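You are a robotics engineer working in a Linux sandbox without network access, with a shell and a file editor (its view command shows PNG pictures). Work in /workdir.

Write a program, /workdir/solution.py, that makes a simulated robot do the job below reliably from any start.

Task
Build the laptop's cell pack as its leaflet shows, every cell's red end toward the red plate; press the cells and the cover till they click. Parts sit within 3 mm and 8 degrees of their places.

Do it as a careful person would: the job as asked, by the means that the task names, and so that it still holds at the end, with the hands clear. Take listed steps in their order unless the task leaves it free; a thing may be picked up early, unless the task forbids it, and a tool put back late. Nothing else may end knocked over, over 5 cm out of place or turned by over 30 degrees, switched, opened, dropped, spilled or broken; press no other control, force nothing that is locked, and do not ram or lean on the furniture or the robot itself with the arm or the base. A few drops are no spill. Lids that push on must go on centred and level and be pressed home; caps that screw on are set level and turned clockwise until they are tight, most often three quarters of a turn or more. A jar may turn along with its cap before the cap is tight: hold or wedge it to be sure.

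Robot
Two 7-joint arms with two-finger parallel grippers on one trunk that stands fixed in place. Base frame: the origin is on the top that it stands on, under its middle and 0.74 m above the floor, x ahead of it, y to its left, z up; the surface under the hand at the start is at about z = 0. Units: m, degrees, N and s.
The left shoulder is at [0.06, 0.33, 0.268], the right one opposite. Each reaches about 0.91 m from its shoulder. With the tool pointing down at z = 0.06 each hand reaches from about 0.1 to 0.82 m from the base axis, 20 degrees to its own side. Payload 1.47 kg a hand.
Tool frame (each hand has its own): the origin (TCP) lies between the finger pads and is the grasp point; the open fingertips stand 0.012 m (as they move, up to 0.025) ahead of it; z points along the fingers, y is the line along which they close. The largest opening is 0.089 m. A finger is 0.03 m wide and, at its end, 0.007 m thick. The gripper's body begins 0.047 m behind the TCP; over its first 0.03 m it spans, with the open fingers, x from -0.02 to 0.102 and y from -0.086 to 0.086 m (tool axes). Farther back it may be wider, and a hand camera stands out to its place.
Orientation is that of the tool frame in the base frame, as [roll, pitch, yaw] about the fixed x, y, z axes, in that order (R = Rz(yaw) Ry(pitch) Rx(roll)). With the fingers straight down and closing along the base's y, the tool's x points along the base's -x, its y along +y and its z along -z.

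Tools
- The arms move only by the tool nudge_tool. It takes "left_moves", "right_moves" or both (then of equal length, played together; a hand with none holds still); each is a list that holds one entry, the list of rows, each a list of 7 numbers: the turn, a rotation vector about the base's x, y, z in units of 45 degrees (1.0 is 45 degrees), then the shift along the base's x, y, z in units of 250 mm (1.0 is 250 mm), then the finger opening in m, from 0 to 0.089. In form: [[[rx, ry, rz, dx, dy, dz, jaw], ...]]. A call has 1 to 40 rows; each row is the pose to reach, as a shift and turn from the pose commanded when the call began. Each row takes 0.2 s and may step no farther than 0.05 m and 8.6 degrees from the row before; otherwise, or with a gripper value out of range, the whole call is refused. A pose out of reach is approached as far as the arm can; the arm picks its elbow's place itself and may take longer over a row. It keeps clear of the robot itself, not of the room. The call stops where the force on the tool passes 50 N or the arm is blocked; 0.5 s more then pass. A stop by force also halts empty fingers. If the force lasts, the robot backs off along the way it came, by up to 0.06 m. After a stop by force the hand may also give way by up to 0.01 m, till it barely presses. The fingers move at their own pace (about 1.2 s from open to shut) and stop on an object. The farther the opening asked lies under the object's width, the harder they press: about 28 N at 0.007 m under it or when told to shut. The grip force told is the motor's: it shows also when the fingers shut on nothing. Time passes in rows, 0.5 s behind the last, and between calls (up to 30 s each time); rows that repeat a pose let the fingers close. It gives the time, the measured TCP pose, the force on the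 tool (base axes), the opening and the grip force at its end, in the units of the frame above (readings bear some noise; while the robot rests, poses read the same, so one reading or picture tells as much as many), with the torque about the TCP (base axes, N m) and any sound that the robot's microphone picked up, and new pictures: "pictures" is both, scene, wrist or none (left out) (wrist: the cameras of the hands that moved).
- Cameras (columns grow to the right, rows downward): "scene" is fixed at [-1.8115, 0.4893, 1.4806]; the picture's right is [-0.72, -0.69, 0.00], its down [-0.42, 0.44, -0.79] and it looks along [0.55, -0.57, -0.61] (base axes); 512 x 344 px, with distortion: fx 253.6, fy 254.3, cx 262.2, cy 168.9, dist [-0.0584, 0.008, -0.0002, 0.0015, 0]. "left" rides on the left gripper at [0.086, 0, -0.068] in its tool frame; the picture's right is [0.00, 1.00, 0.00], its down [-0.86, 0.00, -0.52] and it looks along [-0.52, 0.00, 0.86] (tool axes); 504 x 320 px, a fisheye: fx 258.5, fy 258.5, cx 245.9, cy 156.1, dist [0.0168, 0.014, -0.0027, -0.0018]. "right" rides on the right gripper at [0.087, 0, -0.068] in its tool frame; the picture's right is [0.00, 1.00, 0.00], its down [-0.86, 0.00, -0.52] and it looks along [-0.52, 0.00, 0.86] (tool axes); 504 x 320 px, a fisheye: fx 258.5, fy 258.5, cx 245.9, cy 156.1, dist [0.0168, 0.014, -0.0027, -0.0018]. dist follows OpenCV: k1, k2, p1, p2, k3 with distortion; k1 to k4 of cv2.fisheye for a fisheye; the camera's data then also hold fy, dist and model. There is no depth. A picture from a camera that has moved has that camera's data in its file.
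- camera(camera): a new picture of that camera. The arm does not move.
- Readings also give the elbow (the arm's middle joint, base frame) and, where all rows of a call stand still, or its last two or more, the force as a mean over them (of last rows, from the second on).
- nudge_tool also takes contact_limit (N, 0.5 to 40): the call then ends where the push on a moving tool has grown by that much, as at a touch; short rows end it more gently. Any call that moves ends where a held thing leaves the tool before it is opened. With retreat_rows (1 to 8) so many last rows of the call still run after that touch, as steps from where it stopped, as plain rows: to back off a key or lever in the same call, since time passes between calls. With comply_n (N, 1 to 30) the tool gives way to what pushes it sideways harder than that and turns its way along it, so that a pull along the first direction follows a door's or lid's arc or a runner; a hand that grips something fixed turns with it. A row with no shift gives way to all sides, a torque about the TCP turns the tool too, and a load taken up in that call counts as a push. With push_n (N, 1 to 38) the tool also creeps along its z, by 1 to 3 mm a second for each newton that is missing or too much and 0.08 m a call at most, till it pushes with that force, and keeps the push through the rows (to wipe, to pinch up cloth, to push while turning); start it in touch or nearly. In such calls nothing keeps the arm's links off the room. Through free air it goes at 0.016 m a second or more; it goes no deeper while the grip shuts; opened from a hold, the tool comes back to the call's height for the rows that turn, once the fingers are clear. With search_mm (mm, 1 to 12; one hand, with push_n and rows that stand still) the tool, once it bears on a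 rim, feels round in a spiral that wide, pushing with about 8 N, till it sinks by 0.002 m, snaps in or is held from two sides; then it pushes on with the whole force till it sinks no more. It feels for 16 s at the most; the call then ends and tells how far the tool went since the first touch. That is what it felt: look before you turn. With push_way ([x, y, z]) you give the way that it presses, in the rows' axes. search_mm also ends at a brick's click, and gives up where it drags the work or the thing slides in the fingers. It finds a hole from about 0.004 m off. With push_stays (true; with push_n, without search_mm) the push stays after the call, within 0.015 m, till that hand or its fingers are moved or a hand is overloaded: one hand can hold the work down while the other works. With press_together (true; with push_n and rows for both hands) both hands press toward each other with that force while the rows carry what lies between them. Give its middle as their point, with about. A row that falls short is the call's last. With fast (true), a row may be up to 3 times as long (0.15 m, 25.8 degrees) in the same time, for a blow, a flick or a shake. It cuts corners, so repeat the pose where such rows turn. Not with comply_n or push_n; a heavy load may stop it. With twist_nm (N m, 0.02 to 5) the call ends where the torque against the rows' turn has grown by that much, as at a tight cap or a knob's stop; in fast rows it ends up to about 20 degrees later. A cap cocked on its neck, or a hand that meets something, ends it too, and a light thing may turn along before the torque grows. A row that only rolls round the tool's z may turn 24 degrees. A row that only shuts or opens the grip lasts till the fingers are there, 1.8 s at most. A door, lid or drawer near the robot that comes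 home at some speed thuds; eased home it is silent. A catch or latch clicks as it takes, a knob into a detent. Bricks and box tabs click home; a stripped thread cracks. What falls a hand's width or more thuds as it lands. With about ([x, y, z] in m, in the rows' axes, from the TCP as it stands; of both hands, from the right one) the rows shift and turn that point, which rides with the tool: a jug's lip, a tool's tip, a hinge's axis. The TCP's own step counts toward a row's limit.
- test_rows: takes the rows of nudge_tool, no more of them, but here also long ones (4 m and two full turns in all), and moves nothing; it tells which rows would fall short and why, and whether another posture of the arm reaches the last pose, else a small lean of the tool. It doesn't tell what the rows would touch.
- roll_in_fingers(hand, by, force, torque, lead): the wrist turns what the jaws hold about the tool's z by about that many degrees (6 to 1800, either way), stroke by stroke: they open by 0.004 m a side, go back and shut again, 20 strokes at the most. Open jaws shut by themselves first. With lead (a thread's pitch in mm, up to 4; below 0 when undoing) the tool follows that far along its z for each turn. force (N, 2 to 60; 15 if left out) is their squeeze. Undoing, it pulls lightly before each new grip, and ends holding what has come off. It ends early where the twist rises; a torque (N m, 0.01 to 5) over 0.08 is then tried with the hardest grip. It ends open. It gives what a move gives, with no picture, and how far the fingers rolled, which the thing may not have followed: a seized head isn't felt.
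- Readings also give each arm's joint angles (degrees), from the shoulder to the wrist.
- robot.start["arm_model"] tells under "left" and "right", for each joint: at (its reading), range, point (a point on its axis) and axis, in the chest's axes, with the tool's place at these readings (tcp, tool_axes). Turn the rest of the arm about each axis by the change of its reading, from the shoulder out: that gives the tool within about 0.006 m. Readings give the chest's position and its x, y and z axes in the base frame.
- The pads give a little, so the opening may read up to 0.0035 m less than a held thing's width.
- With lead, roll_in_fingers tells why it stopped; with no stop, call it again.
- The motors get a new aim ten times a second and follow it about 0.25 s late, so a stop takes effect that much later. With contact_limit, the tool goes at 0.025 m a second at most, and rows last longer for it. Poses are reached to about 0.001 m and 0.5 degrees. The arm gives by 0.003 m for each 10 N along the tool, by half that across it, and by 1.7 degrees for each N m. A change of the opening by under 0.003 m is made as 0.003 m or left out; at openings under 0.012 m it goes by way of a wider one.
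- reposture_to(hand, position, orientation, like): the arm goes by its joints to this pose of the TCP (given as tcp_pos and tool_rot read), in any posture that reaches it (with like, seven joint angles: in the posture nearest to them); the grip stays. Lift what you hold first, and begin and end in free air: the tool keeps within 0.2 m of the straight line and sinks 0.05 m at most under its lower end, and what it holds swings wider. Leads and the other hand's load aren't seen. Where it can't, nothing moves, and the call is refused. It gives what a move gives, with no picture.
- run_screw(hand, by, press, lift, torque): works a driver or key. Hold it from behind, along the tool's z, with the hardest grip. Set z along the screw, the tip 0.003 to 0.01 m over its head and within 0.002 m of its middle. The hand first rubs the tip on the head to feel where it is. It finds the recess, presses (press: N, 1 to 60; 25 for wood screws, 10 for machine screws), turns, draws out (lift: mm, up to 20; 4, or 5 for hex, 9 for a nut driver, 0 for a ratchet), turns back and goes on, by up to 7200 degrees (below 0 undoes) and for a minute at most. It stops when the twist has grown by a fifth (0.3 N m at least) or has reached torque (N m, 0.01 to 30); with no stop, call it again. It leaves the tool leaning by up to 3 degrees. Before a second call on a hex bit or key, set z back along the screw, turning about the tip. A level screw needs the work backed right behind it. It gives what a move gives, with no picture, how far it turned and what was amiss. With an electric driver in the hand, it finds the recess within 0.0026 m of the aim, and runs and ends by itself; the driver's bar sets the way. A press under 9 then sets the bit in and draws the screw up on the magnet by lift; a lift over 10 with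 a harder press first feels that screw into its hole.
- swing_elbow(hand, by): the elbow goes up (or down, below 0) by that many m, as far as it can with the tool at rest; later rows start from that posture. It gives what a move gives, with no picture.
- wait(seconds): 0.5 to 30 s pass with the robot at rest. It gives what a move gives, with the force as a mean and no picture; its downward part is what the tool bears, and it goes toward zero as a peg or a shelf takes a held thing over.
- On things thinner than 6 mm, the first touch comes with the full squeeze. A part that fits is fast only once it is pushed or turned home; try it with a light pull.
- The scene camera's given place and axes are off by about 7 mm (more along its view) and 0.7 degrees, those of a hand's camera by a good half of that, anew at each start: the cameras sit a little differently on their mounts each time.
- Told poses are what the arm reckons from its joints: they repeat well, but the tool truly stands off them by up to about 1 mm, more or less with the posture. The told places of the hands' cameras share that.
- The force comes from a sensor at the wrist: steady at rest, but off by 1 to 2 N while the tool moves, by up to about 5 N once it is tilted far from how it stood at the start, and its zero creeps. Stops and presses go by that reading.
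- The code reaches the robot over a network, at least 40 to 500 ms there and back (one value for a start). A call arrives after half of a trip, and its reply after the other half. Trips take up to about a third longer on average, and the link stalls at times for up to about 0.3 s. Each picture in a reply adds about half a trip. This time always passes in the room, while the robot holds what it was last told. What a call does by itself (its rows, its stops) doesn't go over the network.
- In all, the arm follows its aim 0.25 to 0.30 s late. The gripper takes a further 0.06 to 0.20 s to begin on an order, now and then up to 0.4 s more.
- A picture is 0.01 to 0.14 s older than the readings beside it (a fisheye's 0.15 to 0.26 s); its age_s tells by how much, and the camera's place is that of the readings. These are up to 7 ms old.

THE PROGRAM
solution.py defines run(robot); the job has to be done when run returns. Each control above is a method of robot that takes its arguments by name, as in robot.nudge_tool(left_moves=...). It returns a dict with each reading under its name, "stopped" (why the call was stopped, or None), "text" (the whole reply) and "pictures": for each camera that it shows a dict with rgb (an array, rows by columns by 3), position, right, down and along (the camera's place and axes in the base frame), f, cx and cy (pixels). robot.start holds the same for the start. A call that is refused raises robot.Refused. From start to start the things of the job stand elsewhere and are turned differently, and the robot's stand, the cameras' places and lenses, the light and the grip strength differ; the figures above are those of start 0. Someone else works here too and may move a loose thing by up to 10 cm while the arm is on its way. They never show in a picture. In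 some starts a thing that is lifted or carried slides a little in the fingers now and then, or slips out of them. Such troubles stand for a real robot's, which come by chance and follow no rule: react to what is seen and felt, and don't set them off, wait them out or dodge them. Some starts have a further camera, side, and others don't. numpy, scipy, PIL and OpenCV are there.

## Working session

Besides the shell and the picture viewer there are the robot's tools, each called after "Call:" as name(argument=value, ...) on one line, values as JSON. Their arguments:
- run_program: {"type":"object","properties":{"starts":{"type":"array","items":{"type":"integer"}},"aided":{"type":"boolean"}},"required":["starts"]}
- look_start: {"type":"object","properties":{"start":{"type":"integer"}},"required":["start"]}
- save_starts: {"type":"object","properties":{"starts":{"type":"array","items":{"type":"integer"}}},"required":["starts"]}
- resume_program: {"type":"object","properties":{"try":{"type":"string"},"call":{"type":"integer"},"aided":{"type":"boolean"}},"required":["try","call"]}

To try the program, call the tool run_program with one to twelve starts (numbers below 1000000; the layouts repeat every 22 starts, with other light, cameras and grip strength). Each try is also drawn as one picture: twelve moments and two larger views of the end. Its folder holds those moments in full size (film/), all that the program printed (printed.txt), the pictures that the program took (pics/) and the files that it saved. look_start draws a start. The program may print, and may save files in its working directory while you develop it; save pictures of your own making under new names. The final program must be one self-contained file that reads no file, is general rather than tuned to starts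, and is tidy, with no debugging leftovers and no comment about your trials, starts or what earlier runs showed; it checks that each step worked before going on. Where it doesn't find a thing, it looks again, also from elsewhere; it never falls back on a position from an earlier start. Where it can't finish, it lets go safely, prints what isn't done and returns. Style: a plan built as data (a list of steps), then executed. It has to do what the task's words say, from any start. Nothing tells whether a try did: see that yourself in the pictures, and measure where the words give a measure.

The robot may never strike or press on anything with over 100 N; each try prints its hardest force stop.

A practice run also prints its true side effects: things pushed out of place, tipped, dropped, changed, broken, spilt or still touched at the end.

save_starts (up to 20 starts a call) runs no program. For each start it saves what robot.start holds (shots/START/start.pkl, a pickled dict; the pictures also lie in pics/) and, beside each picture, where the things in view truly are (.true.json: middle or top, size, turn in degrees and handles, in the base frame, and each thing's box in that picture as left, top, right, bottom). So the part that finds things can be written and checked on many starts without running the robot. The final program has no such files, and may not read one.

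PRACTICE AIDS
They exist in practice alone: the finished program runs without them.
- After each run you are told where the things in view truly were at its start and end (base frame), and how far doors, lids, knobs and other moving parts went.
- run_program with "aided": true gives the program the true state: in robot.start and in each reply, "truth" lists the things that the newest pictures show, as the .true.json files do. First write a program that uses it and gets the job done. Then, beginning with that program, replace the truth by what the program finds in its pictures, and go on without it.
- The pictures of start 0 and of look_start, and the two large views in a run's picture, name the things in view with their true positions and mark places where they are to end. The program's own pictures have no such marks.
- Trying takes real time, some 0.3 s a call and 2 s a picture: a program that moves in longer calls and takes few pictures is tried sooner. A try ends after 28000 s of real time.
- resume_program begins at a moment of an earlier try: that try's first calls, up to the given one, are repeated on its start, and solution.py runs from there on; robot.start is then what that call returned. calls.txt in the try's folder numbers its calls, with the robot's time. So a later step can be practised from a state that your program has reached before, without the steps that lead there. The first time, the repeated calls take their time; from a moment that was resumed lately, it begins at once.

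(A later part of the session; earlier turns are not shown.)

```bash
cd /workdir && ls && wc -l src/*.py && cat tools/build.sh && cat src/a_geometry.py src/b_arms.py
```

```text
dev
pics
runs
shots
solution.py
src
start0
tmp
tools
   99 src/a_geometry.py
  131 src/b_arms.py
  257 src/d_vision.py
  131 src/e_shapes.py
   49 src/f_finding.py
  335 src/g_motion.py
  297 src/h_bench.py
  397 src/i_job.py
 1696 total
#!/bin/bash
# build.sh [dev]: joins src/*.py into lib.py (for tools) and solution.py
cd /workdir
cat src/*.py > dev/lib.py
if [ "$1" = dev ]; then cat dev/lib.py dev/hook.py $2 > solution.py; elif [ "$1" = final ]; then cp dev/lib.py solution.py; fi
"""Builds the laptop's cell pack: contact plates, guard board, six cells, cover.

Poses are 4 x 4 matrices in the base frame; lengths are in m, angles in degrees, joint angles in radians.
"""
from contextlib import suppress
from copy import copy
from dataclasses import dataclass, field
from functools import cached_property
from itertools import product

import cv2
import numpy as np
from scipy.sparse.csgraph import dijkstra
from scipy.spatial import ConvexHull
from scipy.spatial.transform import Rotation

MM = 1e-3


class Trouble(Exception):
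    """A step did not go as it should; it may be tried again."""


# ---------------------------------------------------------------- geometry

def pose(x=0.0, y=0.0, z=0.0, yaw=0.0, pitch=0.0, roll=0.0):
    matrix = np.eye(4)
    matrix[:3, :3] = turn_z(np.radians(yaw)) @ turn_y(np.radians(pitch)) @ turn_x(np.radians(roll))
    matrix[:3, 3] = x, y, z
    return matrix


def turn_about(axis, angle):
    """Rotation matrices about the x, y or z axis (0, 1, 2) for any array of angles in radians."""
    i, j = (axis + 1) % 3, (axis + 2) % 3
    matrix = np.zeros(np.shape(angle) + (3, 3))
    matrix[..., axis, axis] = 1.0
    matrix[..., i, i] = matrix[..., j, j] = np.cos(angle)
    matrix[..., j, i] = np.sin(angle)
    matrix[..., i, j] = -matrix[..., j, i]
    return matrix


def turn_x(angle):
    return turn_about(0, angle)


def turn_y(angle):
    return turn_about(1, angle)


def turn_z(angle):
    return turn_about(2, angle)


def small_move(step):
    """The pose for three shifts in mm and a rotation vector in degrees."""
    matrix = np.eye(4)
    matrix[:3, :3] = cv2.Rodrigues(np.radians(np.asarray(step[3:], float)))[0]
    matrix[:3, 3] = np.asarray(step[:3]) * MM
    return matrix


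def inverse(matrix):
    return np.linalg.inv(matrix)


def carried(matrix, points):
    return points @ matrix[:3, :3].T + matrix[:3, 3]


def raised(matrix, height):
    return pose(z=height) @ matrix


def heading(matrix):
    return np.degrees(np.arctan2(matrix[1, 0], matrix[0, 0]))


def difference(start, end):
    """The shift and the rotation vector (radians), in base axes, that lead from one pose to another."""
    return end[:3, 3] - start[:3, 3], Rotation.from_matrix(end[:3, :3] @ start[:3, :3].T).as_rotvec()


def distance(first, second):
    return np.linalg.norm(first[:3, 3] - second[:3, 3])


def unit(vectors):
    return vectors / np.maximum(np.linalg.norm(vectors, axis=-1, keepdims=True), 1e-12)


def box(xs, ys, zs):
    """The corners of a box whose bounds are given in mm."""
    return np.array(list(product(xs, ys, zs)), float) * MM


DOWN = pose(pitch=180)


# ---------------------------------------------------------------- the arms' model

SIDES = {'left': 1.0, 'right': -1.0}
UPPER_ARM = np.array([0.0525, 0.0, 0.293])
FOREARM = np.array([-0.0775, 0.0, 0.3425])
HAND = np.array([-0.076, 0.0, 0.2468])
FLANGE = np.diag([-1.0, -1.0, 1.0])
LIMITS = np.radians([[-175, 175], [-116, 118], [-175, 175], [-3, 181], [-175, 175], [-95, 178], [-175, 175]])
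FULL_GAP = 0.089

# Balls that cover the right arm, mirrored for the left: link (0 to 4, 5 is the tool), middle, radius.
ARM_BALLS = np.array([
    (0, 0, 0.075, 0, 0.06), (0, 0, 0.075, 0.06, 0.055), (0, 0, 0.035, 0.12, 0.058), (0, 0, 0, 0.17, 0.05),
    (1, 0, 0, 0.22, 0.05), (1, 0.02, -0.005, 0.27, 0.055), (1, 0.0525, 0, 0.3, 0.056),
    (2, 0, -0.075, -0.005, 0.06), (2, -0.045, -0.07, 0.045, 0.058), (2, -0.07, -0.035, 0.1, 0.055),
    (2, -0.0775, 0, 0.15, 0.046), (2, -0.0775, 0, 0.2, 0.044),
    (3, 0, -0.02, -0.095, 0.048), (3, 0, -0.05, -0.05, 0.04), (3, 0, -0.055, 0, 0.044),
    (4, 0, 0, 0, 0.052), (4, -0.04, 0, 0, 0.05), (4, -0.076, 0, -0.015, 0.046), (4, -0.076, 0, 0.045, 0.044),
    (5, 0, 0, -0.145, 0.042), (5, 0, 0.015, -0.11, 0.038), (5, 0, -0.015, -0.11, 0.038),
    (5, 0, 0.018, -0.075, 0.035), (5, 0, -0.018, -0.075, 0.035),
    (5, 0.088, 0, -0.082, 0.028), (5, 0.058, 0, -0.115, 0.026), (5, -0.04, 0, -0.1, 0.024)])
FIRST_FOREARM_BALL, FIRST_WRIST_BALL, FIRST_HAND_BALL = 7, 12, 19


def shoulder(side):
    return np.array([0.06, 0.33 * SIDES[side], 0.268])


def joint_signs(side):
    return np.where(np.arange(7) % 2, 1.0, -SIDES[side])


def fingertip(gap):
    """How far the fingertips stand ahead of the TCP."""
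    return np.interp(gap, [0.02, 0.04, 0.06, 0.075, FULL_GAP], [0.0245, 0.0236, 0.0205, 0.0175, 0.0135])


def links(side, joints):
    """Origins and axes of the five outer links and of the tool, for any array of postures."""
    q = np.moveaxis(joints * joint_signs(side), -1, 0)
    axes = [turn_z(q[0]) @ turn_y(q[1])]
    for k in range(2, 7):
        axes.append(axes[-1] @ (turn_y(q[k]) if k % 2 else turn_z(q[k])))
    axes[5] = axes[5] @ FLANGE
    elbow = shoulder(side) + axes[1] @ UPPER_ARM
    wrist = elbow + axes[2] @ FOREARM
    root = np.broadcast_to(shoulder(side), elbow.shape)
    return np.stack([root, root, elbow, wrist, wrist, wrist + axes[4] @ HAND], -2), np.stack(axes, -3)


def tool_pose(side, joints):
    origins, axes = links(side, joints)
    matrix = np.eye(4)
    matrix[:3, :3], matrix[:3, 3] = axes[5], origins[5]
    return matrix


def jacobian(side, joints):
    """The tool's motion for each joint's; its turns are weighted as at a lever of 0.25 m."""
    origins, axes = links(side, joints)
    upright = np.broadcast_to([0.0, 0.0, 1.0], origins[..., 0, :].shape)
    turns = np.stack([upright] + [axes[..., k, :, 1 + k % 2] for k in range(6)], -2) * joint_signs(side)[:, None]
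    levers = origins[..., 5:, :] - origins[..., [0, 0, 1, 2, 3, 4, 5], :]
    return np.swapaxes(np.concatenate([np.cross(turns, levers), 0.25 * turns], -1), -1, -2)


def postures(side, tool):
    """All postures that put the tool at this pose, in small steps of the last joint."""
    q7 = np.radians(np.arange(-174.0, 174.1, 2.0))
    wrist_axes = tool[:3, :3] @ FLANGE @ turn_z(-q7)
    reach = tool[:3, 3] - wrist_axes @ HAND - shoulder(side)
    upper, fore = np.linalg.norm(UPPER_ARM), np.linalg.norm(FOREARM)
    found = []
    with np.errstate(invalid='ignore', divide='ignore'):
        bend = np.arccos(((reach ** 2).sum(1) - upper ** 2 - fore ** 2) / (2 * upper * fore))
        q4 = np.arctan2(UPPER_ARM[0], UPPER_ARM[2]) - np.arctan2(FOREARM[0], FOREARM[2]) + bend
        in_forearm = turn_y(-q4) @ UPPER_ARM + FOREARM
        in_wrist = np.einsum('nij,ni->nj', wrist_axes, reach)
        spread = np.arccos(in_forearm[:, 2] / np.hypot(in_wrist[:, 0], in_wrist[:, 2]))
        for wrist_way, lean in product((1, -1), (1, -1)):
            q6 = (np.arctan2(-in_wrist[:, 0], in_wrist[:, 2]) + wrist_way * spread + np.pi) % (2 * np.pi) - np.pi
            between = np.einsum('nij,nj->ni', turn_y(q6), in_wrist) / in_forearm[:, :1]
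            q5 = np.arctan2(-between[:, 1], between[:, 0])
            axes = wrist_axes @ turn_y(-q6) @ turn_z(-q5) @ turn_y(-q4)
            q1 = np.arctan2(lean * axes[:, 1, 2], lean * axes[:, 0, 2])
            q3 = np.arctan2(lean * axes[:, 2, 1], -lean * axes[:, 2, 0])
            found.append(np.stack([q1, lean * np.arccos(axes[:, 2, 2]), q3, q4, q5, q6, q7], 1))
        joints = np.vstack(found) * joint_signs(side)
        return joints[limit_margin(joints) > 0]


def limit_margin(joints):
    return np.degrees(np.minimum(joints - LIMITS[:, 0], LIMITS[:, 1] - joints).min(-1))


def follow(side, joints, shift):
    """The postures that these pass through when the tool is shifted in a straight line with the least motion."""
    count = int(np.ceil(np.linalg.norm(shift) / 0.015)) or 1
    step = np.r_[shift, 0, 0, 0] / count
    way = [joints]
    for _ in range(count):
        halfway = way[-1] + 0.5 * np.linalg.pinv(jacobian(side, way[-1])) @ step
        way.append(way[-1] + np.linalg.pinv(jacobian(side, halfway)) @ step)
    return np.stack(way, -2)


def arm_balls(side, joints, gap=FULL_GAP, load=()):
    """Middles and radii of the balls that cover an arm, its fingers and its load (balls in the tool's frame)."""
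    tip, knuckle = fingertip(gap), 0.033 + 0.39 * gap
    extra = [ball for way in (1, -1) for ball in ((0, way * knuckle, tip - 0.072, 0.028),
                                                  (0, way * (gap / 2 + 0.008), tip - 0.042, 0.018),
                                                  (0, way * gap / 2, tip - 0.016, 0.016))]
    table = np.vstack([ARM_BALLS, np.insert(np.array(extra + list(load)), 0, 5, axis=1)])
    link = table[:, 0].astype(int)
    table[link < 5, 2] *= -SIDES[side]
    origins, axes = links(side, joints)
    return origins[..., link, :] + np.einsum('...bij,bj->...bi', axes[..., link, :, :], table[:, 1:4]), table[:, 4]


def ball_gaps(first, first_radii, second, second_radii):
    """For each of the first balls, the gap to the nearest of the second."""
    apart = np.linalg.norm(first[..., :, None, :] - second[..., None, :, :], axis=-1)
    return (apart - second_radii).min(-1) - first_radii


def post_gaps(middles, radii, post):
    x, y, top, radius = post
    beside, above = np.hypot(middles[..., 0] - x, middles[..., 1] - y) - radius, middles[..., 2] - top
    return np.where(above > 0, np.hypot(np.maximum(beside, 0), above), beside) - radii
```

```bash
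cd /workdir && cat src/g_motion.py
```

```text
# ---------------------------------------------------------------- moving the arms

CLUTTER = 0.03
MAST = [(-0.03, 0, 0.9, 0.04), (0, 0, 0.08, 0.056)]
HEAD = (np.array([[0.0, 0.0, 0.85]]), np.array([0.1]))
GIVE = 0.3 * MM
JOINT_WEIGHTS = np.array([1.0, 1.0, 0.8, 0.8, 0.5, 0.5, 0.2])


def column(side):
    """The posts that an arm stands on: x, y, top and radius."""
    return [(*shoulder(side)[:2], 0.3, 0.068), (*shoulder(side)[:2], 0.076, 0.081)]


def awkwardness(side, joints):
    """A cost for a low elbow, a wrist that is bent backward and a wrung upper arm."""
    return (2 * ramp(links(side, joints)[0][:, 2, 2], 0.5, 0.2) + 2.5 * ramp(joints[:, 5], 0.4, 0)
            + 1.5 * ramp(abs(joints[:, 2]), 1.9, 2.7))


class Room:
    """The walls ahead and to the left, and the stands. Until these are seen, the far half of the table is taken."""

    def __init__(self):
        self.walls = np.array([0.7, 0.5])
        self.stands = None

    def gaps(self, middles, radii):
        gaps = [(self.walls - middles[..., :2]).min(-1) - 0.02]
        if self.stands is None:
            gaps.append(np.maximum(0.38 - middles[..., 0], middles[..., 2] - 0.275))
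        gaps += [STAND.hull.gaps(carried(inverse(place), middles)) - 0.006 for place in self.stands or ()]
        return np.min(gaps, 0) - radii

    def find_walls(self, views):
        """The table stands in a corner: the walls are where it ends."""
        points, maps, _ = overhead(views, 0.0, 2.2)
        table = cv2.morphologyEx(np.uint8(maps['table'] > 0.7), cv2.MORPH_OPEN, np.ones((11, 11), np.uint8)) > 0
        if table.any():
            self.walls = np.maximum(self.walls, np.quantile(points[table][:, :2], 0.998, axis=0) - 0.01)

    def find_stands(self, views):
        self.stands = []
        for _, place in spot(views, STAND, 0.25, 2.0):
            if all(distance(place, other) > 0.39 for other in self.stands) and place[0, 3] > 0.3:
                self.stands.append(place)


@dataclass
class Visit:
    """A pose of one arm's tool, and the postures on its way straight up from there."""
    arm: 'Arm'
    tool: np.ndarray
    rise: float
    way: np.ndarray
    gap: float
    load: tuple
    cost: float

    @property
    def hover(self):
        return raised(self.tool, self.rise)

    def balls(self):
        middles, radii = arm_balls(self.arm.side, self.way[[0, -1]], self.gap, self.load)
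        return middles.reshape(-1, 3), np.tile(radii, 2)


class Body:
    """The robot, with its latest readings."""

    def __init__(self, robot):
        self.robot, self.reply, self.room = robot, robot.start, Room()
        self.clicks = 0
        self.random = np.random.default_rng(0)
        self.arms = [Arm(self, side) for side in SIDES]

    def call(self, control, **arguments):
        try:
            self.reply = getattr(self.robot, control)(**arguments)
        except self.robot.Refused as refusal:
            raise Trouble(f'{control} was refused: {refusal}')
        self.clicks += any(sound in str(self.reply.get('heard')) for sound in ('snap', 'click'))
        return self.reply['stopped']


class Arm:
    def __init__(self, body, side):
        self.body, self.side = body, side
        self.mount = CAMERA_MOUNT.copy()
        self.aim, self.jaw = self.tool, FULL_GAP
        self.held, self.hold = None, None
        self.shunned = []

    def reading(self, name):
        return np.array(self.body.reply[f'{self.side}_{name}'])

    @property
    def tool(self):
        return pose(*self.reading('tcp_pos'), *self.reading('tool_rot')[::-1])

    @property
    def joints(self):
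        return np.radians(self.reading('joint angles'))

    @property
    def gap(self):
        return float(self.reading('finger_gap'))

    @property
    def other(self):
        return next(arm for arm in self.body.arms if arm is not self)

    @property
    def load(self):
        return self.held.kind.balls(self.hold) if self.held else ()

    def balls(self):
        return arm_balls(self.side, self.joints, self.gap, self.load)

    def grips(self, kind):
        width = kind.size[1] * MM
        return abs(self.gap - width) < min(3 * MM, 0.6 * width)

    def clearances(self, joints, gap, load, other=None, low=False):
        """For each posture, the gaps to the room, the table and the robot. When low, the fingers may come down."""
        middles, radii = arm_balls(self.side, joints, gap, load)
        fore, wrist = np.s_[FIRST_FOREARM_BALL:], np.s_[FIRST_WRIST_BALL:]
        gaps = [self.body.room.gaps(middles, radii), ball_gaps(middles, radii, *HEAD),
                *(post_gaps(middles, radii, post) for post in MAST + column(self.other.side)),
                (middles[..., 2] - radii - CLUTTER)[..., :len(ARM_BALLS) if low else None],
                *(post_gaps(middles[..., fore, :], radii[fore], post) for post in column(self.side)),
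                ball_gaps(middles[..., wrist, :], radii[wrist],
                          middles[..., :FIRST_FOREARM_BALL, :], radii[:FIRST_FOREARM_BALL])]
        if other:
            gaps.append(ball_gaps(middles, radii, *other) - 0.01)
        return np.stack([each.min(-1) for each in gaps], -1)

    def visit(self, tool, rise=0.0, gap=FULL_GAP, load=(), start=None):
        """The best way for this arm to come down to a pose from so far above, or None if there is none."""
        joints = postures(self.side, tool)
        joints = joints[limit_margin(joints) > 4]
        for shunned in self.shunned:
            joints = joints[abs(joints - shunned).max(1) > 0.25]
        if not len(joints):
            return None
        start = self.joints if start is None else start

        def costs(ways):
            room = self.clearances(ways, gap, load, low=True).min((1, 2))
            margin = limit_margin(ways).min(1)
            agility = np.linalg.svd(jacobian(self.side, ways), compute_uv=False)[..., -1].min(1)
            effort = np.linalg.norm((ways[:, -1] - start) * JOINT_WEIGHTS, axis=1)
            cost = (3 * ramp(room, 0.05, 0) ** 2 + 2 * ramp(margin, 20, 4) ** 2 + 2 * ramp(agility, 0.1, 0.02) ** 2
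                    + awkwardness(self.side, ways[:, 0]) + 0.4 * effort)
            return np.where((room > 0) & (margin > 4) & (agility > 0.02), cost, np.inf)

        cost = costs(joints[:, None])
        best = np.argsort(cost)[:np.isfinite(cost).sum()]
        if not len(best):
            return None
        ways = follow(self.side, joints[np.r_[best[:6], best[6::4]]], np.array([0, 0, rise]))
        cost = costs(ways)
        return Visit(self, tool, rise, ways[cost.argmin()], gap, load, cost.min()) if np.isfinite(cost.min()) else None

    def route(self, goal, other):
        """Postures that lead to the goal on straight lines of the joints, clear of everything."""
        start, gap, load = self.joints, self.gap, self.load
        at_ends = self.clearances(np.array([start, goal]), gap, load, other)

        def free(joints):
            from_ends = np.linalg.norm((joints[:, None] - [start, goal]) * JOINT_WEIGHTS, axis=-1)
            needed = np.minimum((at_ends + 0.03 * from_ends[..., None]).min(1), 0.02) - 0.004
            return (self.clearances(joints, gap, load, other) > needed).all(1) & (limit_margin(joints) > -1)

        random, nodes, tested = self.body.random, np.array([start, goal]), {}
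        for spread in (0.0, 0.25, 0.5, 0.9):
            if spread:
                extra = start + random.uniform(0, 1, (300, 1)) * (goal - start)
                extra += random.normal(0, spread, extra.shape) * random.uniform(0.3, 1, (300, 1))
                nodes = np.vstack([nodes, extra[free(extra) & (limit_margin(extra) > 8)][:60]])
            lengths = np.linalg.norm((nodes[:, None] - nodes) * JOINT_WEIGHTS, axis=-1) + 0.1
            for _ in range(500):
                for edge in (edge for edge, passable in tested.items() if not passable):
                    lengths[edge] = lengths[edge[::-1]] = 0
                before = dijkstra(lengths, indices=0, return_predecessors=True)[1]
                if before[1] < 0:
                    break
                path = [1]
                while path[0]:
                    path.insert(0, before[path[0]])
                for edge in zip(path, path[1:]):
                    if edge not in tested:
                        ends = nodes[list(edge)]
                        tested[edge] = free(np.linspace(*ends, 3 + int(abs(ends[1] - ends[0]).max() / 0.05))).all()
                    if not tested[edge]:
                        break
                else:
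                    return list(nodes[path[1:]])
        self.shunned.append(goal)
        raise Trouble(f'the {self.side} arm finds no free way')

    def reposture(self, goal, tool):
        """Tells whether the robot found a way to the posture."""
        try:
            stopped = self.body.call('reposture_to', hand=self.side, position=tool[:3, 3].tolist(),
                                     orientation=Rotation.from_matrix(tool[:3, :3]).as_euler('xyz', True).tolist(),
                                     like=np.degrees(goal).tolist())
        except Trouble:
            return False
        self.settle(tool)
        if stopped:
            raise Trouble(f'the {self.side} arm was stopped on its way: {stopped}')
        return True

    def swing(self, goal, tool=None):
        """Goes to a posture by the joints, in parts that the robot keeps to; tells whether it did."""
        track = links(self.side, np.linspace(self.joints, goal, 13))[0][:, 5]
        astray = np.linalg.norm(track - np.linspace(track[0], track[-1], 13), axis=1).max()
        stride = np.degrees(abs(goal - self.joints)[:6].max())
        short = stride < 50 and astray < 0.12 and track[:, 2].min() > track[[0, -1], 2].min() - 0.03
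        tool = tool_pose(self.side, goal) if tool is None else tool
        if short and self.reposture(goal, tool):
            return np.degrees(abs(goal - self.joints).max()) < 15
        if stride > 14 or stride > 4 and distance(self.tool, tool) > 0.05:
            return self.swing((self.joints + goal) / 2) and self.swing(goal, tool)
        try:
            self.move(tool, 0.02)
        except Trouble:
            return False
        return True

    def travel(self, goal, tool=None, tries=3):
        for _ in range(tries):
            *stops, _ = self.route(goal, self.other.balls())
            if all(self.swing(stop) for stop in stops) and self.swing(goal, tool):
                return
        self.shunned.append(goal)
        raise Trouble(f'the {self.side} arm does not get to its posture')

    def park(self, clear_of):
        """Gets out of the way of these balls, unless it is already."""
        def parked(room):
            return ball_gaps(*self.balls(), *clear_of)[4:].min() > room and self.tool[2, 3] > 0.2

        if parked(0.06):
            return
        spots = [pose(*shoulder(self.side)[:2], height, SIDES[self.side] * angle) @ pose(reach) @ DOWN
                 for angle, reach, height in product(range(-75, 136, 30), (0.2, 0.32), (0.34, 0.5))]
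        joints = np.vstack([postures(self.side, spot)[::5] for spot in spots])
        joints[:, 6] = np.clip(self.joints[6], -2.6, 2.6)
        room = self.clearances(joints, self.gap, self.load, self.other.balls()).min(1)
        gaps = ball_gaps(*arm_balls(self.side, joints, self.gap, self.load), *clear_of)
        cost = (np.linalg.norm((joints - self.joints) * JOINT_WEIGHTS, axis=1) + awkwardness(self.side, joints)
                + 10 * ramp(gaps.min(1), 0.04, 0) + 4 * ramp(gaps[:, FIRST_FOREARM_BALL:].min(1), 0.25, 0.05))
        cost[(limit_margin(joints) < 10) | (room < 0.02) | (gaps.min(1) < 0.01)] = np.inf
        for _ in range(4 * np.isfinite(cost).any()):
            goal = joints[cost.argmin()]
            cost[abs(joints - goal).max(1) < 0.4] += 2
            with suppress(Trouble):
                self.travel(goal, tries=1)
            if parked(0.01):
                return
        raise Trouble(f'the {self.side} arm cannot make way')

    def go_above(self, visit, *later):
        """Goes to the top of a visit's way, the other arm making way for this visit and the later ones."""
        try:
            self.other.park([np.concatenate(each) for each in zip(*(each.balls() for each in (visit, *later)))])
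        except Trouble:
            self.shunned.append(visit.way[0])
            raise
        self.travel(visit.way[-1], visit.hover)

    def settle(self, aim):
        """Keeps track of the pose that the arm is told to hold, which lies near the one that it reads."""
        shift, turn = difference(self.tool, aim)
        self.aim = self.tool
        self.aim[:3, 3] += np.clip(shift, -0.7 * MM, 0.7 * MM)
        self.aim[:3, :3] = Rotation.from_rotvec(np.clip(turn, -0.005, 0.005)).as_matrix() @ self.aim[:3, :3]

    def rows(self, target, stride, rests=0):
        shift, turn = difference(self.aim, target)
        count = int(np.ceil(max(np.linalg.norm(shift) / stride, np.linalg.norm(turn) / 0.14, 0.1)))
        shares = np.r_[np.linspace(0, 1, min(count, 40 - rests) + 1)[1:], np.ones(rests)]
        rows = [[*(share * np.degrees(turn) / 45), *(share * shift / 0.25), self.jaw] for share in shares]
        return {f'{self.side}_moves': [np.array(rows).tolist()]}

    def move(self, target, stride=0.03, rests=0, **options):
        """Moves through free air on a straight line."""
        stopped = self.body.call('nudge_tool', **self.rows(target, stride, rests), **options)
        self.settle(target)
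        if stopped or distance(self.tool, target) > 4 * MM:
            raise Trouble(f'the {self.side} hand did not get to its pose: {stopped}')

    def feel(self, target, force=3.0, stride=1.5 * MM):
        """Moves on a straight line till something is touched; tells whether that was so."""
        idle = self.reading('force')
        stopped = self.body.call('nudge_tool', **self.rows(target, stride), contact_limit=force)
        self.settle(self.tool if stopped else target)
        return bool(stopped) or np.linalg.norm(self.reading('force') - idle) > 0.6 * force

    def wiggle(self):
        """Slides the held thing round in small circles under a light push, so that it drops over a rim."""
        count = np.arange(1, 25)
        size = np.minimum(0.3 + count / 20, 1) * (count < 24)
        rows = np.zeros((24, 7))
        rows[:, 2] = size * np.sin(1.25 * count) / 45
        rows[:, 3:5] = (size * [np.cos(count * np.pi / 4), np.sin(count * np.pi / 4)]).T * 2.2 * MM / 0.25
        rows[:, 6] = self.jaw
        self.body.call('nudge_tool', **{f'{self.side}_moves': [rows.tolist()]}, push_n=5)
        self.aim = raised(self.tool, -GIVE * self.reading('force')[2])

    def push(self, depth):
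        """Aims that much lower, against whatever is there; gives the upward force."""
        target = raised(self.aim, -depth)
        stopped = self.body.call('nudge_tool', **self.rows(target, 2 * MM, 2))
        self.aim = self.tool if stopped else target
        return np.inf if stopped else self.reading('force')[2]

    def grip(self, opening):
        self.jaw = float(opening)
        self.body.call('nudge_tool', **self.rows(self.aim, 1.0))

    def view(self, picture):
        covers = [(hand_shape(self.gap), self.tool)] + [(STAND.shape, place) for place in self.body.room.stands or ()]
        load = [(self.held.kind.shape, self.tool @ self.hold)] if self.held else []
        return View(picture, self.tool, self.mount, covers, load)

    def look(self, target=None):
        """A picture of the hand's camera, after a move if there is a target."""
        self.move(self.aim if target is None else target, rests=0 if target is None else 2, pictures='wrist')
        return self.view(self.body.reply['pictures'][self.side])
```

```bash
cd /workdir && cat src/i_job.py
```

```text
# ---------------------------------------------------------------- the job

@dataclass
class Handling:
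    """How a kind of part is held and put in; in mm and degrees."""
    openings: tuple   # of the fingers as they come down
    squeeze: float    # the opening asked to hold it
    release: float    # the opening that lets it go
    bite: float       # how far the fingertips reach below its middle
    deepest: float    # how far a corner of theirs may reach below its middle
    offsets: tuple    # where along its length it may be held
    leans: tuple      # how the hand may lean along it and across it
    floor: float      # how far above the table the fingers stay as it is put in; it falls the rest of the way
    play: float       # how far short of that it may stop and yet be in


LEANS = ((0, 0), (20, 0), (-20, 0))
CELL_LEANS = tuple(product((0, 20, -20, 40, -40), (0, 20, -20)))
HANDLING = {**{kind: Handling((18,), 0, 13, -2.7, 0.3, (0,), LEANS, 12.3, 5) for kind in PLATES.values()},
            BOARD: Handling((20,), 0, 13, -3.5, 0.3, (0,), LEANS, 12.3, 5),
            CELL: Handling((36, 27), 8, 23, 4, 7.5, (0, -10, 10, -20, 20), CELL_LEANS, 21.6, 0),
            COVER: Handling((76, 68), 45, 68, 2.8, 8, (0, -15, 15), LEANS, 2, 2.5)}
# Where a part is offered to its seat, one place after the other: along and across the part, in mm.
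OFFERS = ((0, 0), (1, 0), (-1, 0), (0, 1), (0, -1), (2, 0), (-2, 0), (0, 2), (0, -2))
RISE = 0.07
PRESS_LIMIT = 46.0
TRIES = 8


@dataclass(eq=False)
class Step:
    """A part, its seat in the shell's frame, and whether it is pressed till it clicks."""
    name: str
    kind: Kind
    seat: np.ndarray
    clicks: bool = False


def seat(x, y, z, yaw=0):
    return pose(x * MM, y * MM, z * MM, yaw)


# The shell's x runs toward the red plate, its y toward the guard board; a cell's x runs toward its red end.
PLAN = [Step('red plate', PLATES['red'], seat(103.5, -2, 11.3, 90)),
        Step('black plate', PLATES['black'], seat(-103.5, -2, 11.3, 90)),
        Step('first white plate', PLATES['white'], seat(34.5, -2, 11.3, 90)),
        Step('second white plate', PLATES['white'], seat(-34.5, -2, 11.3, 90)),
        Step('guard board', BOARD, seat(0, 23.4, 11.5)),
        *(Step(f'cell {1 + k}', CELL, seat(x, y, 11.6), clicks=True)
          for k, (y, x) in enumerate(product((9.1, -13.1), (69, 0, -69)))),
        Step('cover', COVER, seat(0, 0, 15.5), clicks=True)]


@dataclass
class Grasp:
    """A way to take a part: the tool's pose in the part's frame, and the fingers' opening."""
    part: Part
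    tool: np.ndarray
    opening: float
    cost: float

    def visit(self, arm):
        """The arm's way to this grasp. It costs more, the more it is like those that have failed."""
        visit = arm.visit(self.part.place @ self.tool, RISE, self.opening)
        for failed_arm, tool in self.part.failures if visit else ():
            shift, turn = (np.linalg.norm(each) for each in difference(tool, self.tool))
            visit.cost += 0.5 + 6 * (arm is failed_arm) * ramp(turn + 10 * shift, 0.9, 0)
        return visit


def gripped(hold):
    """A part's pose in the tool's frame once the fingers have shut on it and squared it."""
    along, across = unit(hold[:3, 0] * [1, 0, 1]), np.array([0, np.sign(hold[1, 1]), 0])
    squared = np.eye(4)
    squared[:3] = np.column_stack([along, across, np.cross(along, across), hold[:3, 3] * [1, 0, 1]])
    return squared


def finger_points(opening, tip):
    """Points on the ends of both fingers, in the tool's frame."""
    return np.vstack([box(range(-15, 16, 5), way * (opening / 2 + np.array([0, thick / 2, thick])), [tip / MM - back])
                      for way in (1, -1) for thick, back in ((7, 0), (12, 14))])


def release_pose(kind, hold, place):
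    """The tool's pose as it lets a part go into a seat at this place."""
    tool, handling = place @ inverse(hold), HANDLING[kind]
    fingers = finger_points(handling.release, fingertip(kind.size[1] * MM))
    return raised(tool, max(handling.floor * MM - carried(tool, fingers)[:, 2].min(), 0))


class Job:
    def __init__(self, robot):
        self.body = Body(robot)
        self.bench = Bench(self.body)
        self.placed = {}

    @property
    def carrier(self):
        return next((arm for arm in self.body.arms if arm.held), None)

    # -- choosing

    def grasps(self, part):
        handling = HANDLING[part.kind]
        others = [other for other in self.bench.parts if other not in (part, part.base)
                  and other.kind not in (PLATE_RACK, BOARD_RACK) and distance(other.place, part.place) < 0.2]
        tip = fingertip(part.kind.size[1] * MM)
        for flip, offset, lean in product((0, 180), handling.offsets, handling.leans):
            choices = []
            for k, opening in enumerate(handling.openings):
                fingers = finger_points(opening, tip)
                tool = pose(offset * MM, 0, 0, flip, *lean) @ pose(z=tip - handling.bite * MM) @ DOWN
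                sunk = max(-handling.deepest * MM - carried(tool, fingers)[:, 2].min(), 0)
                tool = tool @ pose(z=sunk / tool[2, 2])
                room = min((other.gaps(carried(part.place @ tool, fingers)).min() for other in others), default=1.0)
                cost = (0.5 * k + 8 * ramp(room, 4 * MM, -4 * MM) ** 2 + abs(offset) / 12 + np.abs(lean).sum() / 10
                        + sunk / MM / 2)
                choices.append(Grasp(part, tool, opening * MM, cost))
            yield min(choices, key=lambda grasp: grasp.cost)

    def visit_holding(self, arm, kind, hold, tool, start=None):
        return arm.visit(tool, RISE, HANDLING[kind].release * MM, kind.balls(hold), start)

    def way_in(self, step, arm, hold, start=None):
        """The visit that takes a held part to its seat, and its pose there: some parts fit either way round."""
        if hold[2, 2] > -0.9:
            return None, None
        for seating in [step.seat] + ([] if step.kind in (CELL, BOARD) else [step.seat @ HALF_TURN]):
            tool = release_pose(step.kind, hold, self.bench.shell.place @ seating)
            put = self.visit_holding(arm, step.kind, hold, tool, start)
            if put:
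                put.cost += 0 if seating is step.seat else 8
                return put, seating
        return None, None

    def choose(self, step, parts, direct):
        """The best grasp and its visits. A direct one lets the same hand put the part in."""
        best, least = None, np.inf
        grasps = sorted((grasp for part in parts for grasp in self.grasps(part)), key=lambda grasp: grasp.cost)
        for grasp, arm in product(grasps, self.body.arms):
            visits = [grasp.visit(arm) if grasp.cost < least - 0.5 else None]
            if direct and visits[0] and grasp.cost + visits[0].cost < least:
                visits.append(self.way_in(step, arm, gripped(inverse(grasp.tool)), visits[0].way[-1])[0])
            if all(visits) and grasp.cost + sum(visit.cost for visit in visits) < least:
                best, least = (grasp, *visits), grasp.cost + sum(visit.cost for visit in visits)
        return best, least

    def stopover(self, step, arm):
        """A visit that lays the held part on the bare table, from where a hand can take it to its seat."""
        kind, shell = step.kind, self.bench.shell.place
        points = self.bench.free_places(kind)
        handy = np.array([0.33, 0.5 * (shell[1, 3] + shoulder(arm.side)[1] / 3), 0])
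        for point in points[np.argsort(np.linalg.norm(points - handy, axis=1))][:90:3]:
            for turn in (0, 180, 90, 270):
                place = pose(*point[:2], kind.height, heading(shell) + turn)
                put = self.visit_holding(arm, kind, arm.hold, place @ inverse(arm.hold))
                if put and put.cost < 5 and self.choose(step, [Part(kind, place)], True)[1] < 8:
                    return put
        raise Trouble(f'there is no place to put the {kind.name} down')

    # -- handling

    def home_in(self, arm, grasp, visit):
        """Looks at a part from ever closer; gives the tool's pose for the grasp."""
        part, views = grasp.part, [arm.look()]
        while True:
            before = part.place
            if not self.bench.track(part, views[-2:]) and not self.bench.track(part, views[-1:]):
                self.bench.recover(part)
                raise Trouble(f'the {part.kind.name} is not where it was')
            tool = part.place @ grasp.tool
            shift, turn = difference(visit.tool, tool)
            if np.linalg.norm(shift) > 0.012 or np.linalg.norm(turn) > 0.25:
                part.failures.clear()
                raise Trouble(f'the {part.kind.name} has moved')
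            if len(views) > 2 or len(views) > 1 and distance(before, part.place) < 2 * MM:
                return tool
            views.append(arm.look(raised(tool, 0.032)))

    def take(self, grasp, visit, *later):
        arm, part = visit.arm, grasp.part
        part.failures.append((arm, grasp.tool))
        arm.go_above(visit, *later)
        arm.grip(grasp.opening)
        tool = self.home_in(arm, grasp, visit)
        arm.move(raised(tool, 0.02))
        arm.feel(tool, 4.0, 3 * MM)
        if distance(arm.tool, tool) > 2.5 * MM:
            raise Trouble(f'the fingers do not get down beside the {part.kind.name}')
        arm.grip(HANDLING[part.kind].squeeze * MM)
        if not arm.grips(part.kind):
            arm.grip(grasp.opening)
            raise Trouble(f'the {part.kind.name} is not between the fingers')
        arm.held, arm.hold = part, gripped(inverse(arm.tool) @ part.place)
        part.failures.clear()
        arm.move(raised(arm.aim, 0.015), 5 * MM)
        arm.move(raised(tool, RISE))

    def check_grip(self, arm):
        if not arm.grips(arm.held.kind):
            raise Trouble(f'the {arm.held.kind.name} has slipped out')

    def measure_hold(self, arm, view):
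        """Sees how a cell or the cover lies in the fingers."""
        kind, place = arm.held.kind, arm.tool @ arm.hold
        bare = copy(view)
        bare.load = []
        guesses = slid(place, (0, 7, -7, 14, -14)) + [place @ pose(pitch=pitch) for pitch in (8, -8, 16, -16)]
        guesses += slid(place @ HALF_TURN, (0, 10, -10)) if kind is CELL else []
        found = fit_thing(kind, kind.shape, [bare], guesses, (3, 1, 1, 0, 2, 1), (6, 3, 2, 2))
        if found.match > 0.6 and kind in (CELL, COVER):
            arm.hold = gripped(inverse(arm.tool) @ found.place)
        return found

    def sight_shell(self, views):
        shell = self.bench.shell
        if not self.bench.track(shell, views):
            self.bench.recover(shell)
            raise Trouble('the shell is not where it was')

    def line_up(self, arm, visit, seating):
        """Looks at the held part and the shell from close above; gives the tool's pose that puts the part in."""
        kind, shell = arm.held.kind, self.bench.shell
        view = arm.look()
        for _ in range(3):
            self.check_grip(arm)
            self.measure_hold(arm, view)
            before = shell.place
            if kind is not COVER:
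                self.sight_shell([view])
            tool = release_pose(kind, arm.hold, shell.place @ seating)
            shift, turn = difference(visit.tool, tool)
            if np.linalg.norm(shift) > 0.015 or np.linalg.norm(turn) > 0.25:
                raise Trouble(f'the shell or the {kind.name} has moved')
            if arm.tool[2, 3] < tool[2, 3] + 0.04 and distance(before, shell.place) < 2 * MM:
                break
            view = arm.look(raised(tool, 0.035))
        return tool

    def lower(self, arm, tool):
        """Lowers the held part into its seat; tells whether it went in."""
        handling = HANDLING[arm.held.kind]
        if not handling.play:
            return not arm.feel(tool, 2.0)
        arm.feel(raised(tool, -2 * MM))
        if arm.held.kind is COVER and handling.play < (arm.tool[2, 3] - tool[2, 3]) / MM < 9:
            arm.wiggle()
        return arm.tool[2, 3] - tool[2, 3] < handling.play * MM

    def insert(self, arm, visit, seating):
        """Carries the held part to its seat and lets it go there."""
        kind = arm.held.kind
        if kind is COVER:
            views = [self.bench.look_from(arm, raised(visit.hover, 0.01) @ pose(y=way * 0.11)) for way in (1, -1)]
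            if any(views):
                self.sight_shell(list(filter(None, views)))
        arm.go_above(visit)
        for along, across in OFFERS:
            tool = self.line_up(arm, visit, seating)
            place = tool @ arm.hold @ pose(along * MM, across * MM)
            tool = place @ inverse(arm.hold)
            arm.move(raised(tool, (23 + kind.size[2] / 2) * MM - place[2, 3]), 0.015, 2)
            went_in = self.lower(arm, tool)
            self.check_grip(arm)
            if went_in:
                return self.let_go(arm)
            arm.move(raised(arm.aim, tool[2, 3] + 0.035 - arm.aim[2, 3]), 0.015)
        raise Trouble(f'the {kind.name} does not go in')

    def let_go(self, arm):
        part = arm.held
        part.base = None
        part.place, arm.held = arm.tool @ arm.hold, None
        arm.grip(HANDLING[part.kind].release * MM)

    def lay_down(self, arm, visit):
        arm.go_above(visit)
        arm.move(raised(visit.tool, 0.025))
        arm.feel(raised(visit.tool, -2 * MM), stride=3 * MM)
        self.let_go(arm)
        arm.move(visit.hover)

    def reach_over(self, place):
        """Brings a hand straight above a place, unless one is there; gives the arm and the pose that touches it."""
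        touches = [raised(place, fingertip(0.0)) @ pose(yaw=yaw) @ DOWN for yaw in (0, 180)]
        for arm, tool in product(self.body.arms, touches):
            shift, turn = difference(arm.tool, tool)
            if np.linalg.norm(shift[:2]) < 0.03 and np.linalg.norm(turn) < 0.1:
                return arm, tool
        visits = [arm.visit(tool, RISE, 0.0) for arm, tool in product(self.body.arms, touches)]
        if not any(visits):
            raise Trouble('no hand gets above the seat')
        visit = min(filter(None, visits), key=lambda visit: visit.cost)
        visit.arm.go_above(visit)
        return visit.arm, visit.tool

    def check_seated(self, step, part, seating):
        """Looks whether a part lies in its seat."""
        shell = self.bench.shell
        arm, touch = self.reach_over(raised(shell.place @ seating, step.kind.size[2] * MM / 2))
        view = arm.look(raised(touch, 0.03))
        if part.kind is COVER:
            found = fit_thing(COVER, COVER.shape, [view], slid(shell.place @ seating), (5, 5, 2, 0, 2, 3))
        else:
            self.bench.track(shell, [view], [(part.kind.shape, shell.place @ seating)])
            found = fit_thing(part.kind, part.kind.shape, [view], [shell.place @ seating], (2, 2, 2, 0, 5, 3),
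                              (4, 2, 2), [(SHELL.shape, shell.place)])
        return found

    def press(self, part):
        """Presses straight down on a part, harder and harder, till it clicks."""
        arm, tool = self.reach_over(raised(part.place, part.kind.size[2] * MM / 2))
        arm.grip(0.0)
        arm.move(raised(tool, 0.012), rests=2)
        idle = arm.reading('force')[2]
        if not arm.feel(raised(tool, -4 * MM), stride=2 * MM):
            raise Trouble('there is nothing to press')
        for _ in range(16):
            if self.body.clicks or arm.push(1.8 * MM) - idle > PRESS_LIMIT:
                break
        arm.move(raised(tool, 0.01), 5 * MM)
        arm.move(raised(tool, 0.06))
        if not self.body.clicks:
            raise Trouble('there was no click')

    # -- the steps

    def advance(self, step):
        """Takes a step further from where it stands; tells whether it is done."""
        if step not in self.placed:
            if not self.carrier:
                parts = self.bench.find(step.kind)
                way = self.choose(step, parts, True)[0] or self.choose(step, parts, False)[0]
                if not way:
                    raise Trouble(f'no hand reaches the {step.kind.name}')
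                self.take(*way)
            arm, part = self.carrier, self.carrier.held
            put, seating = self.way_in(step, arm, arm.hold)
            if not put:
                self.lay_down(arm, self.stopover(step, arm))
                return False
            self.insert(arm, put, seating)
            arm.move(raised(arm.aim, 0.015), 5 * MM)
            self.check_seated(step, part, seating)
            self.bench.seat(part, seating)
            self.placed[step] = part
            if not step.clicks:
                arm.move(raised(arm.aim, 0.035))
        if step.clicks:
            self.press(self.placed[step])
        return True

    def back_off(self):
        """Gets the hands up after some trouble, and looks for what has slipped out of them."""
        for arm in self.body.arms:
            if arm.held:
                arm.grip(arm.jaw)
            lost = arm.held if arm.held and not arm.grips(arm.held.kind) else None
            if lost:
                self.let_go(arm)
            if arm.tool[2, 3] < 0.09:
                arm.move(raised(arm.aim, 0.1 - arm.tool[2, 3]))
            if lost:
                arm.look()
                self.bench.recover(lost)

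    def carry_out(self, step):
        troubled, self.body.clicks = False, 0
        for arm in self.body.arms:
            arm.shunned.clear()
        for _ in range(TRIES):
            try:
                if troubled:
                    self.back_off()
                if self.advance(step):
                    return True
            except Trouble as trouble:
                print(f'{step.name}: {trouble}')
                troubled = True
        return False

    def withdraw(self):
        for arm in self.body.arms:
            with suppress(Trouble):
                arm.park((self.bench.shell.place[None, :3, 3], np.array([0.12])))


def run(robot):
    job = Job(robot)
    job.bench.survey()
    for step in PLAN:
        if not job.carry_out(step):
            print('not done:', step.name)
            return
    job.withdraw()
    print('done')
```

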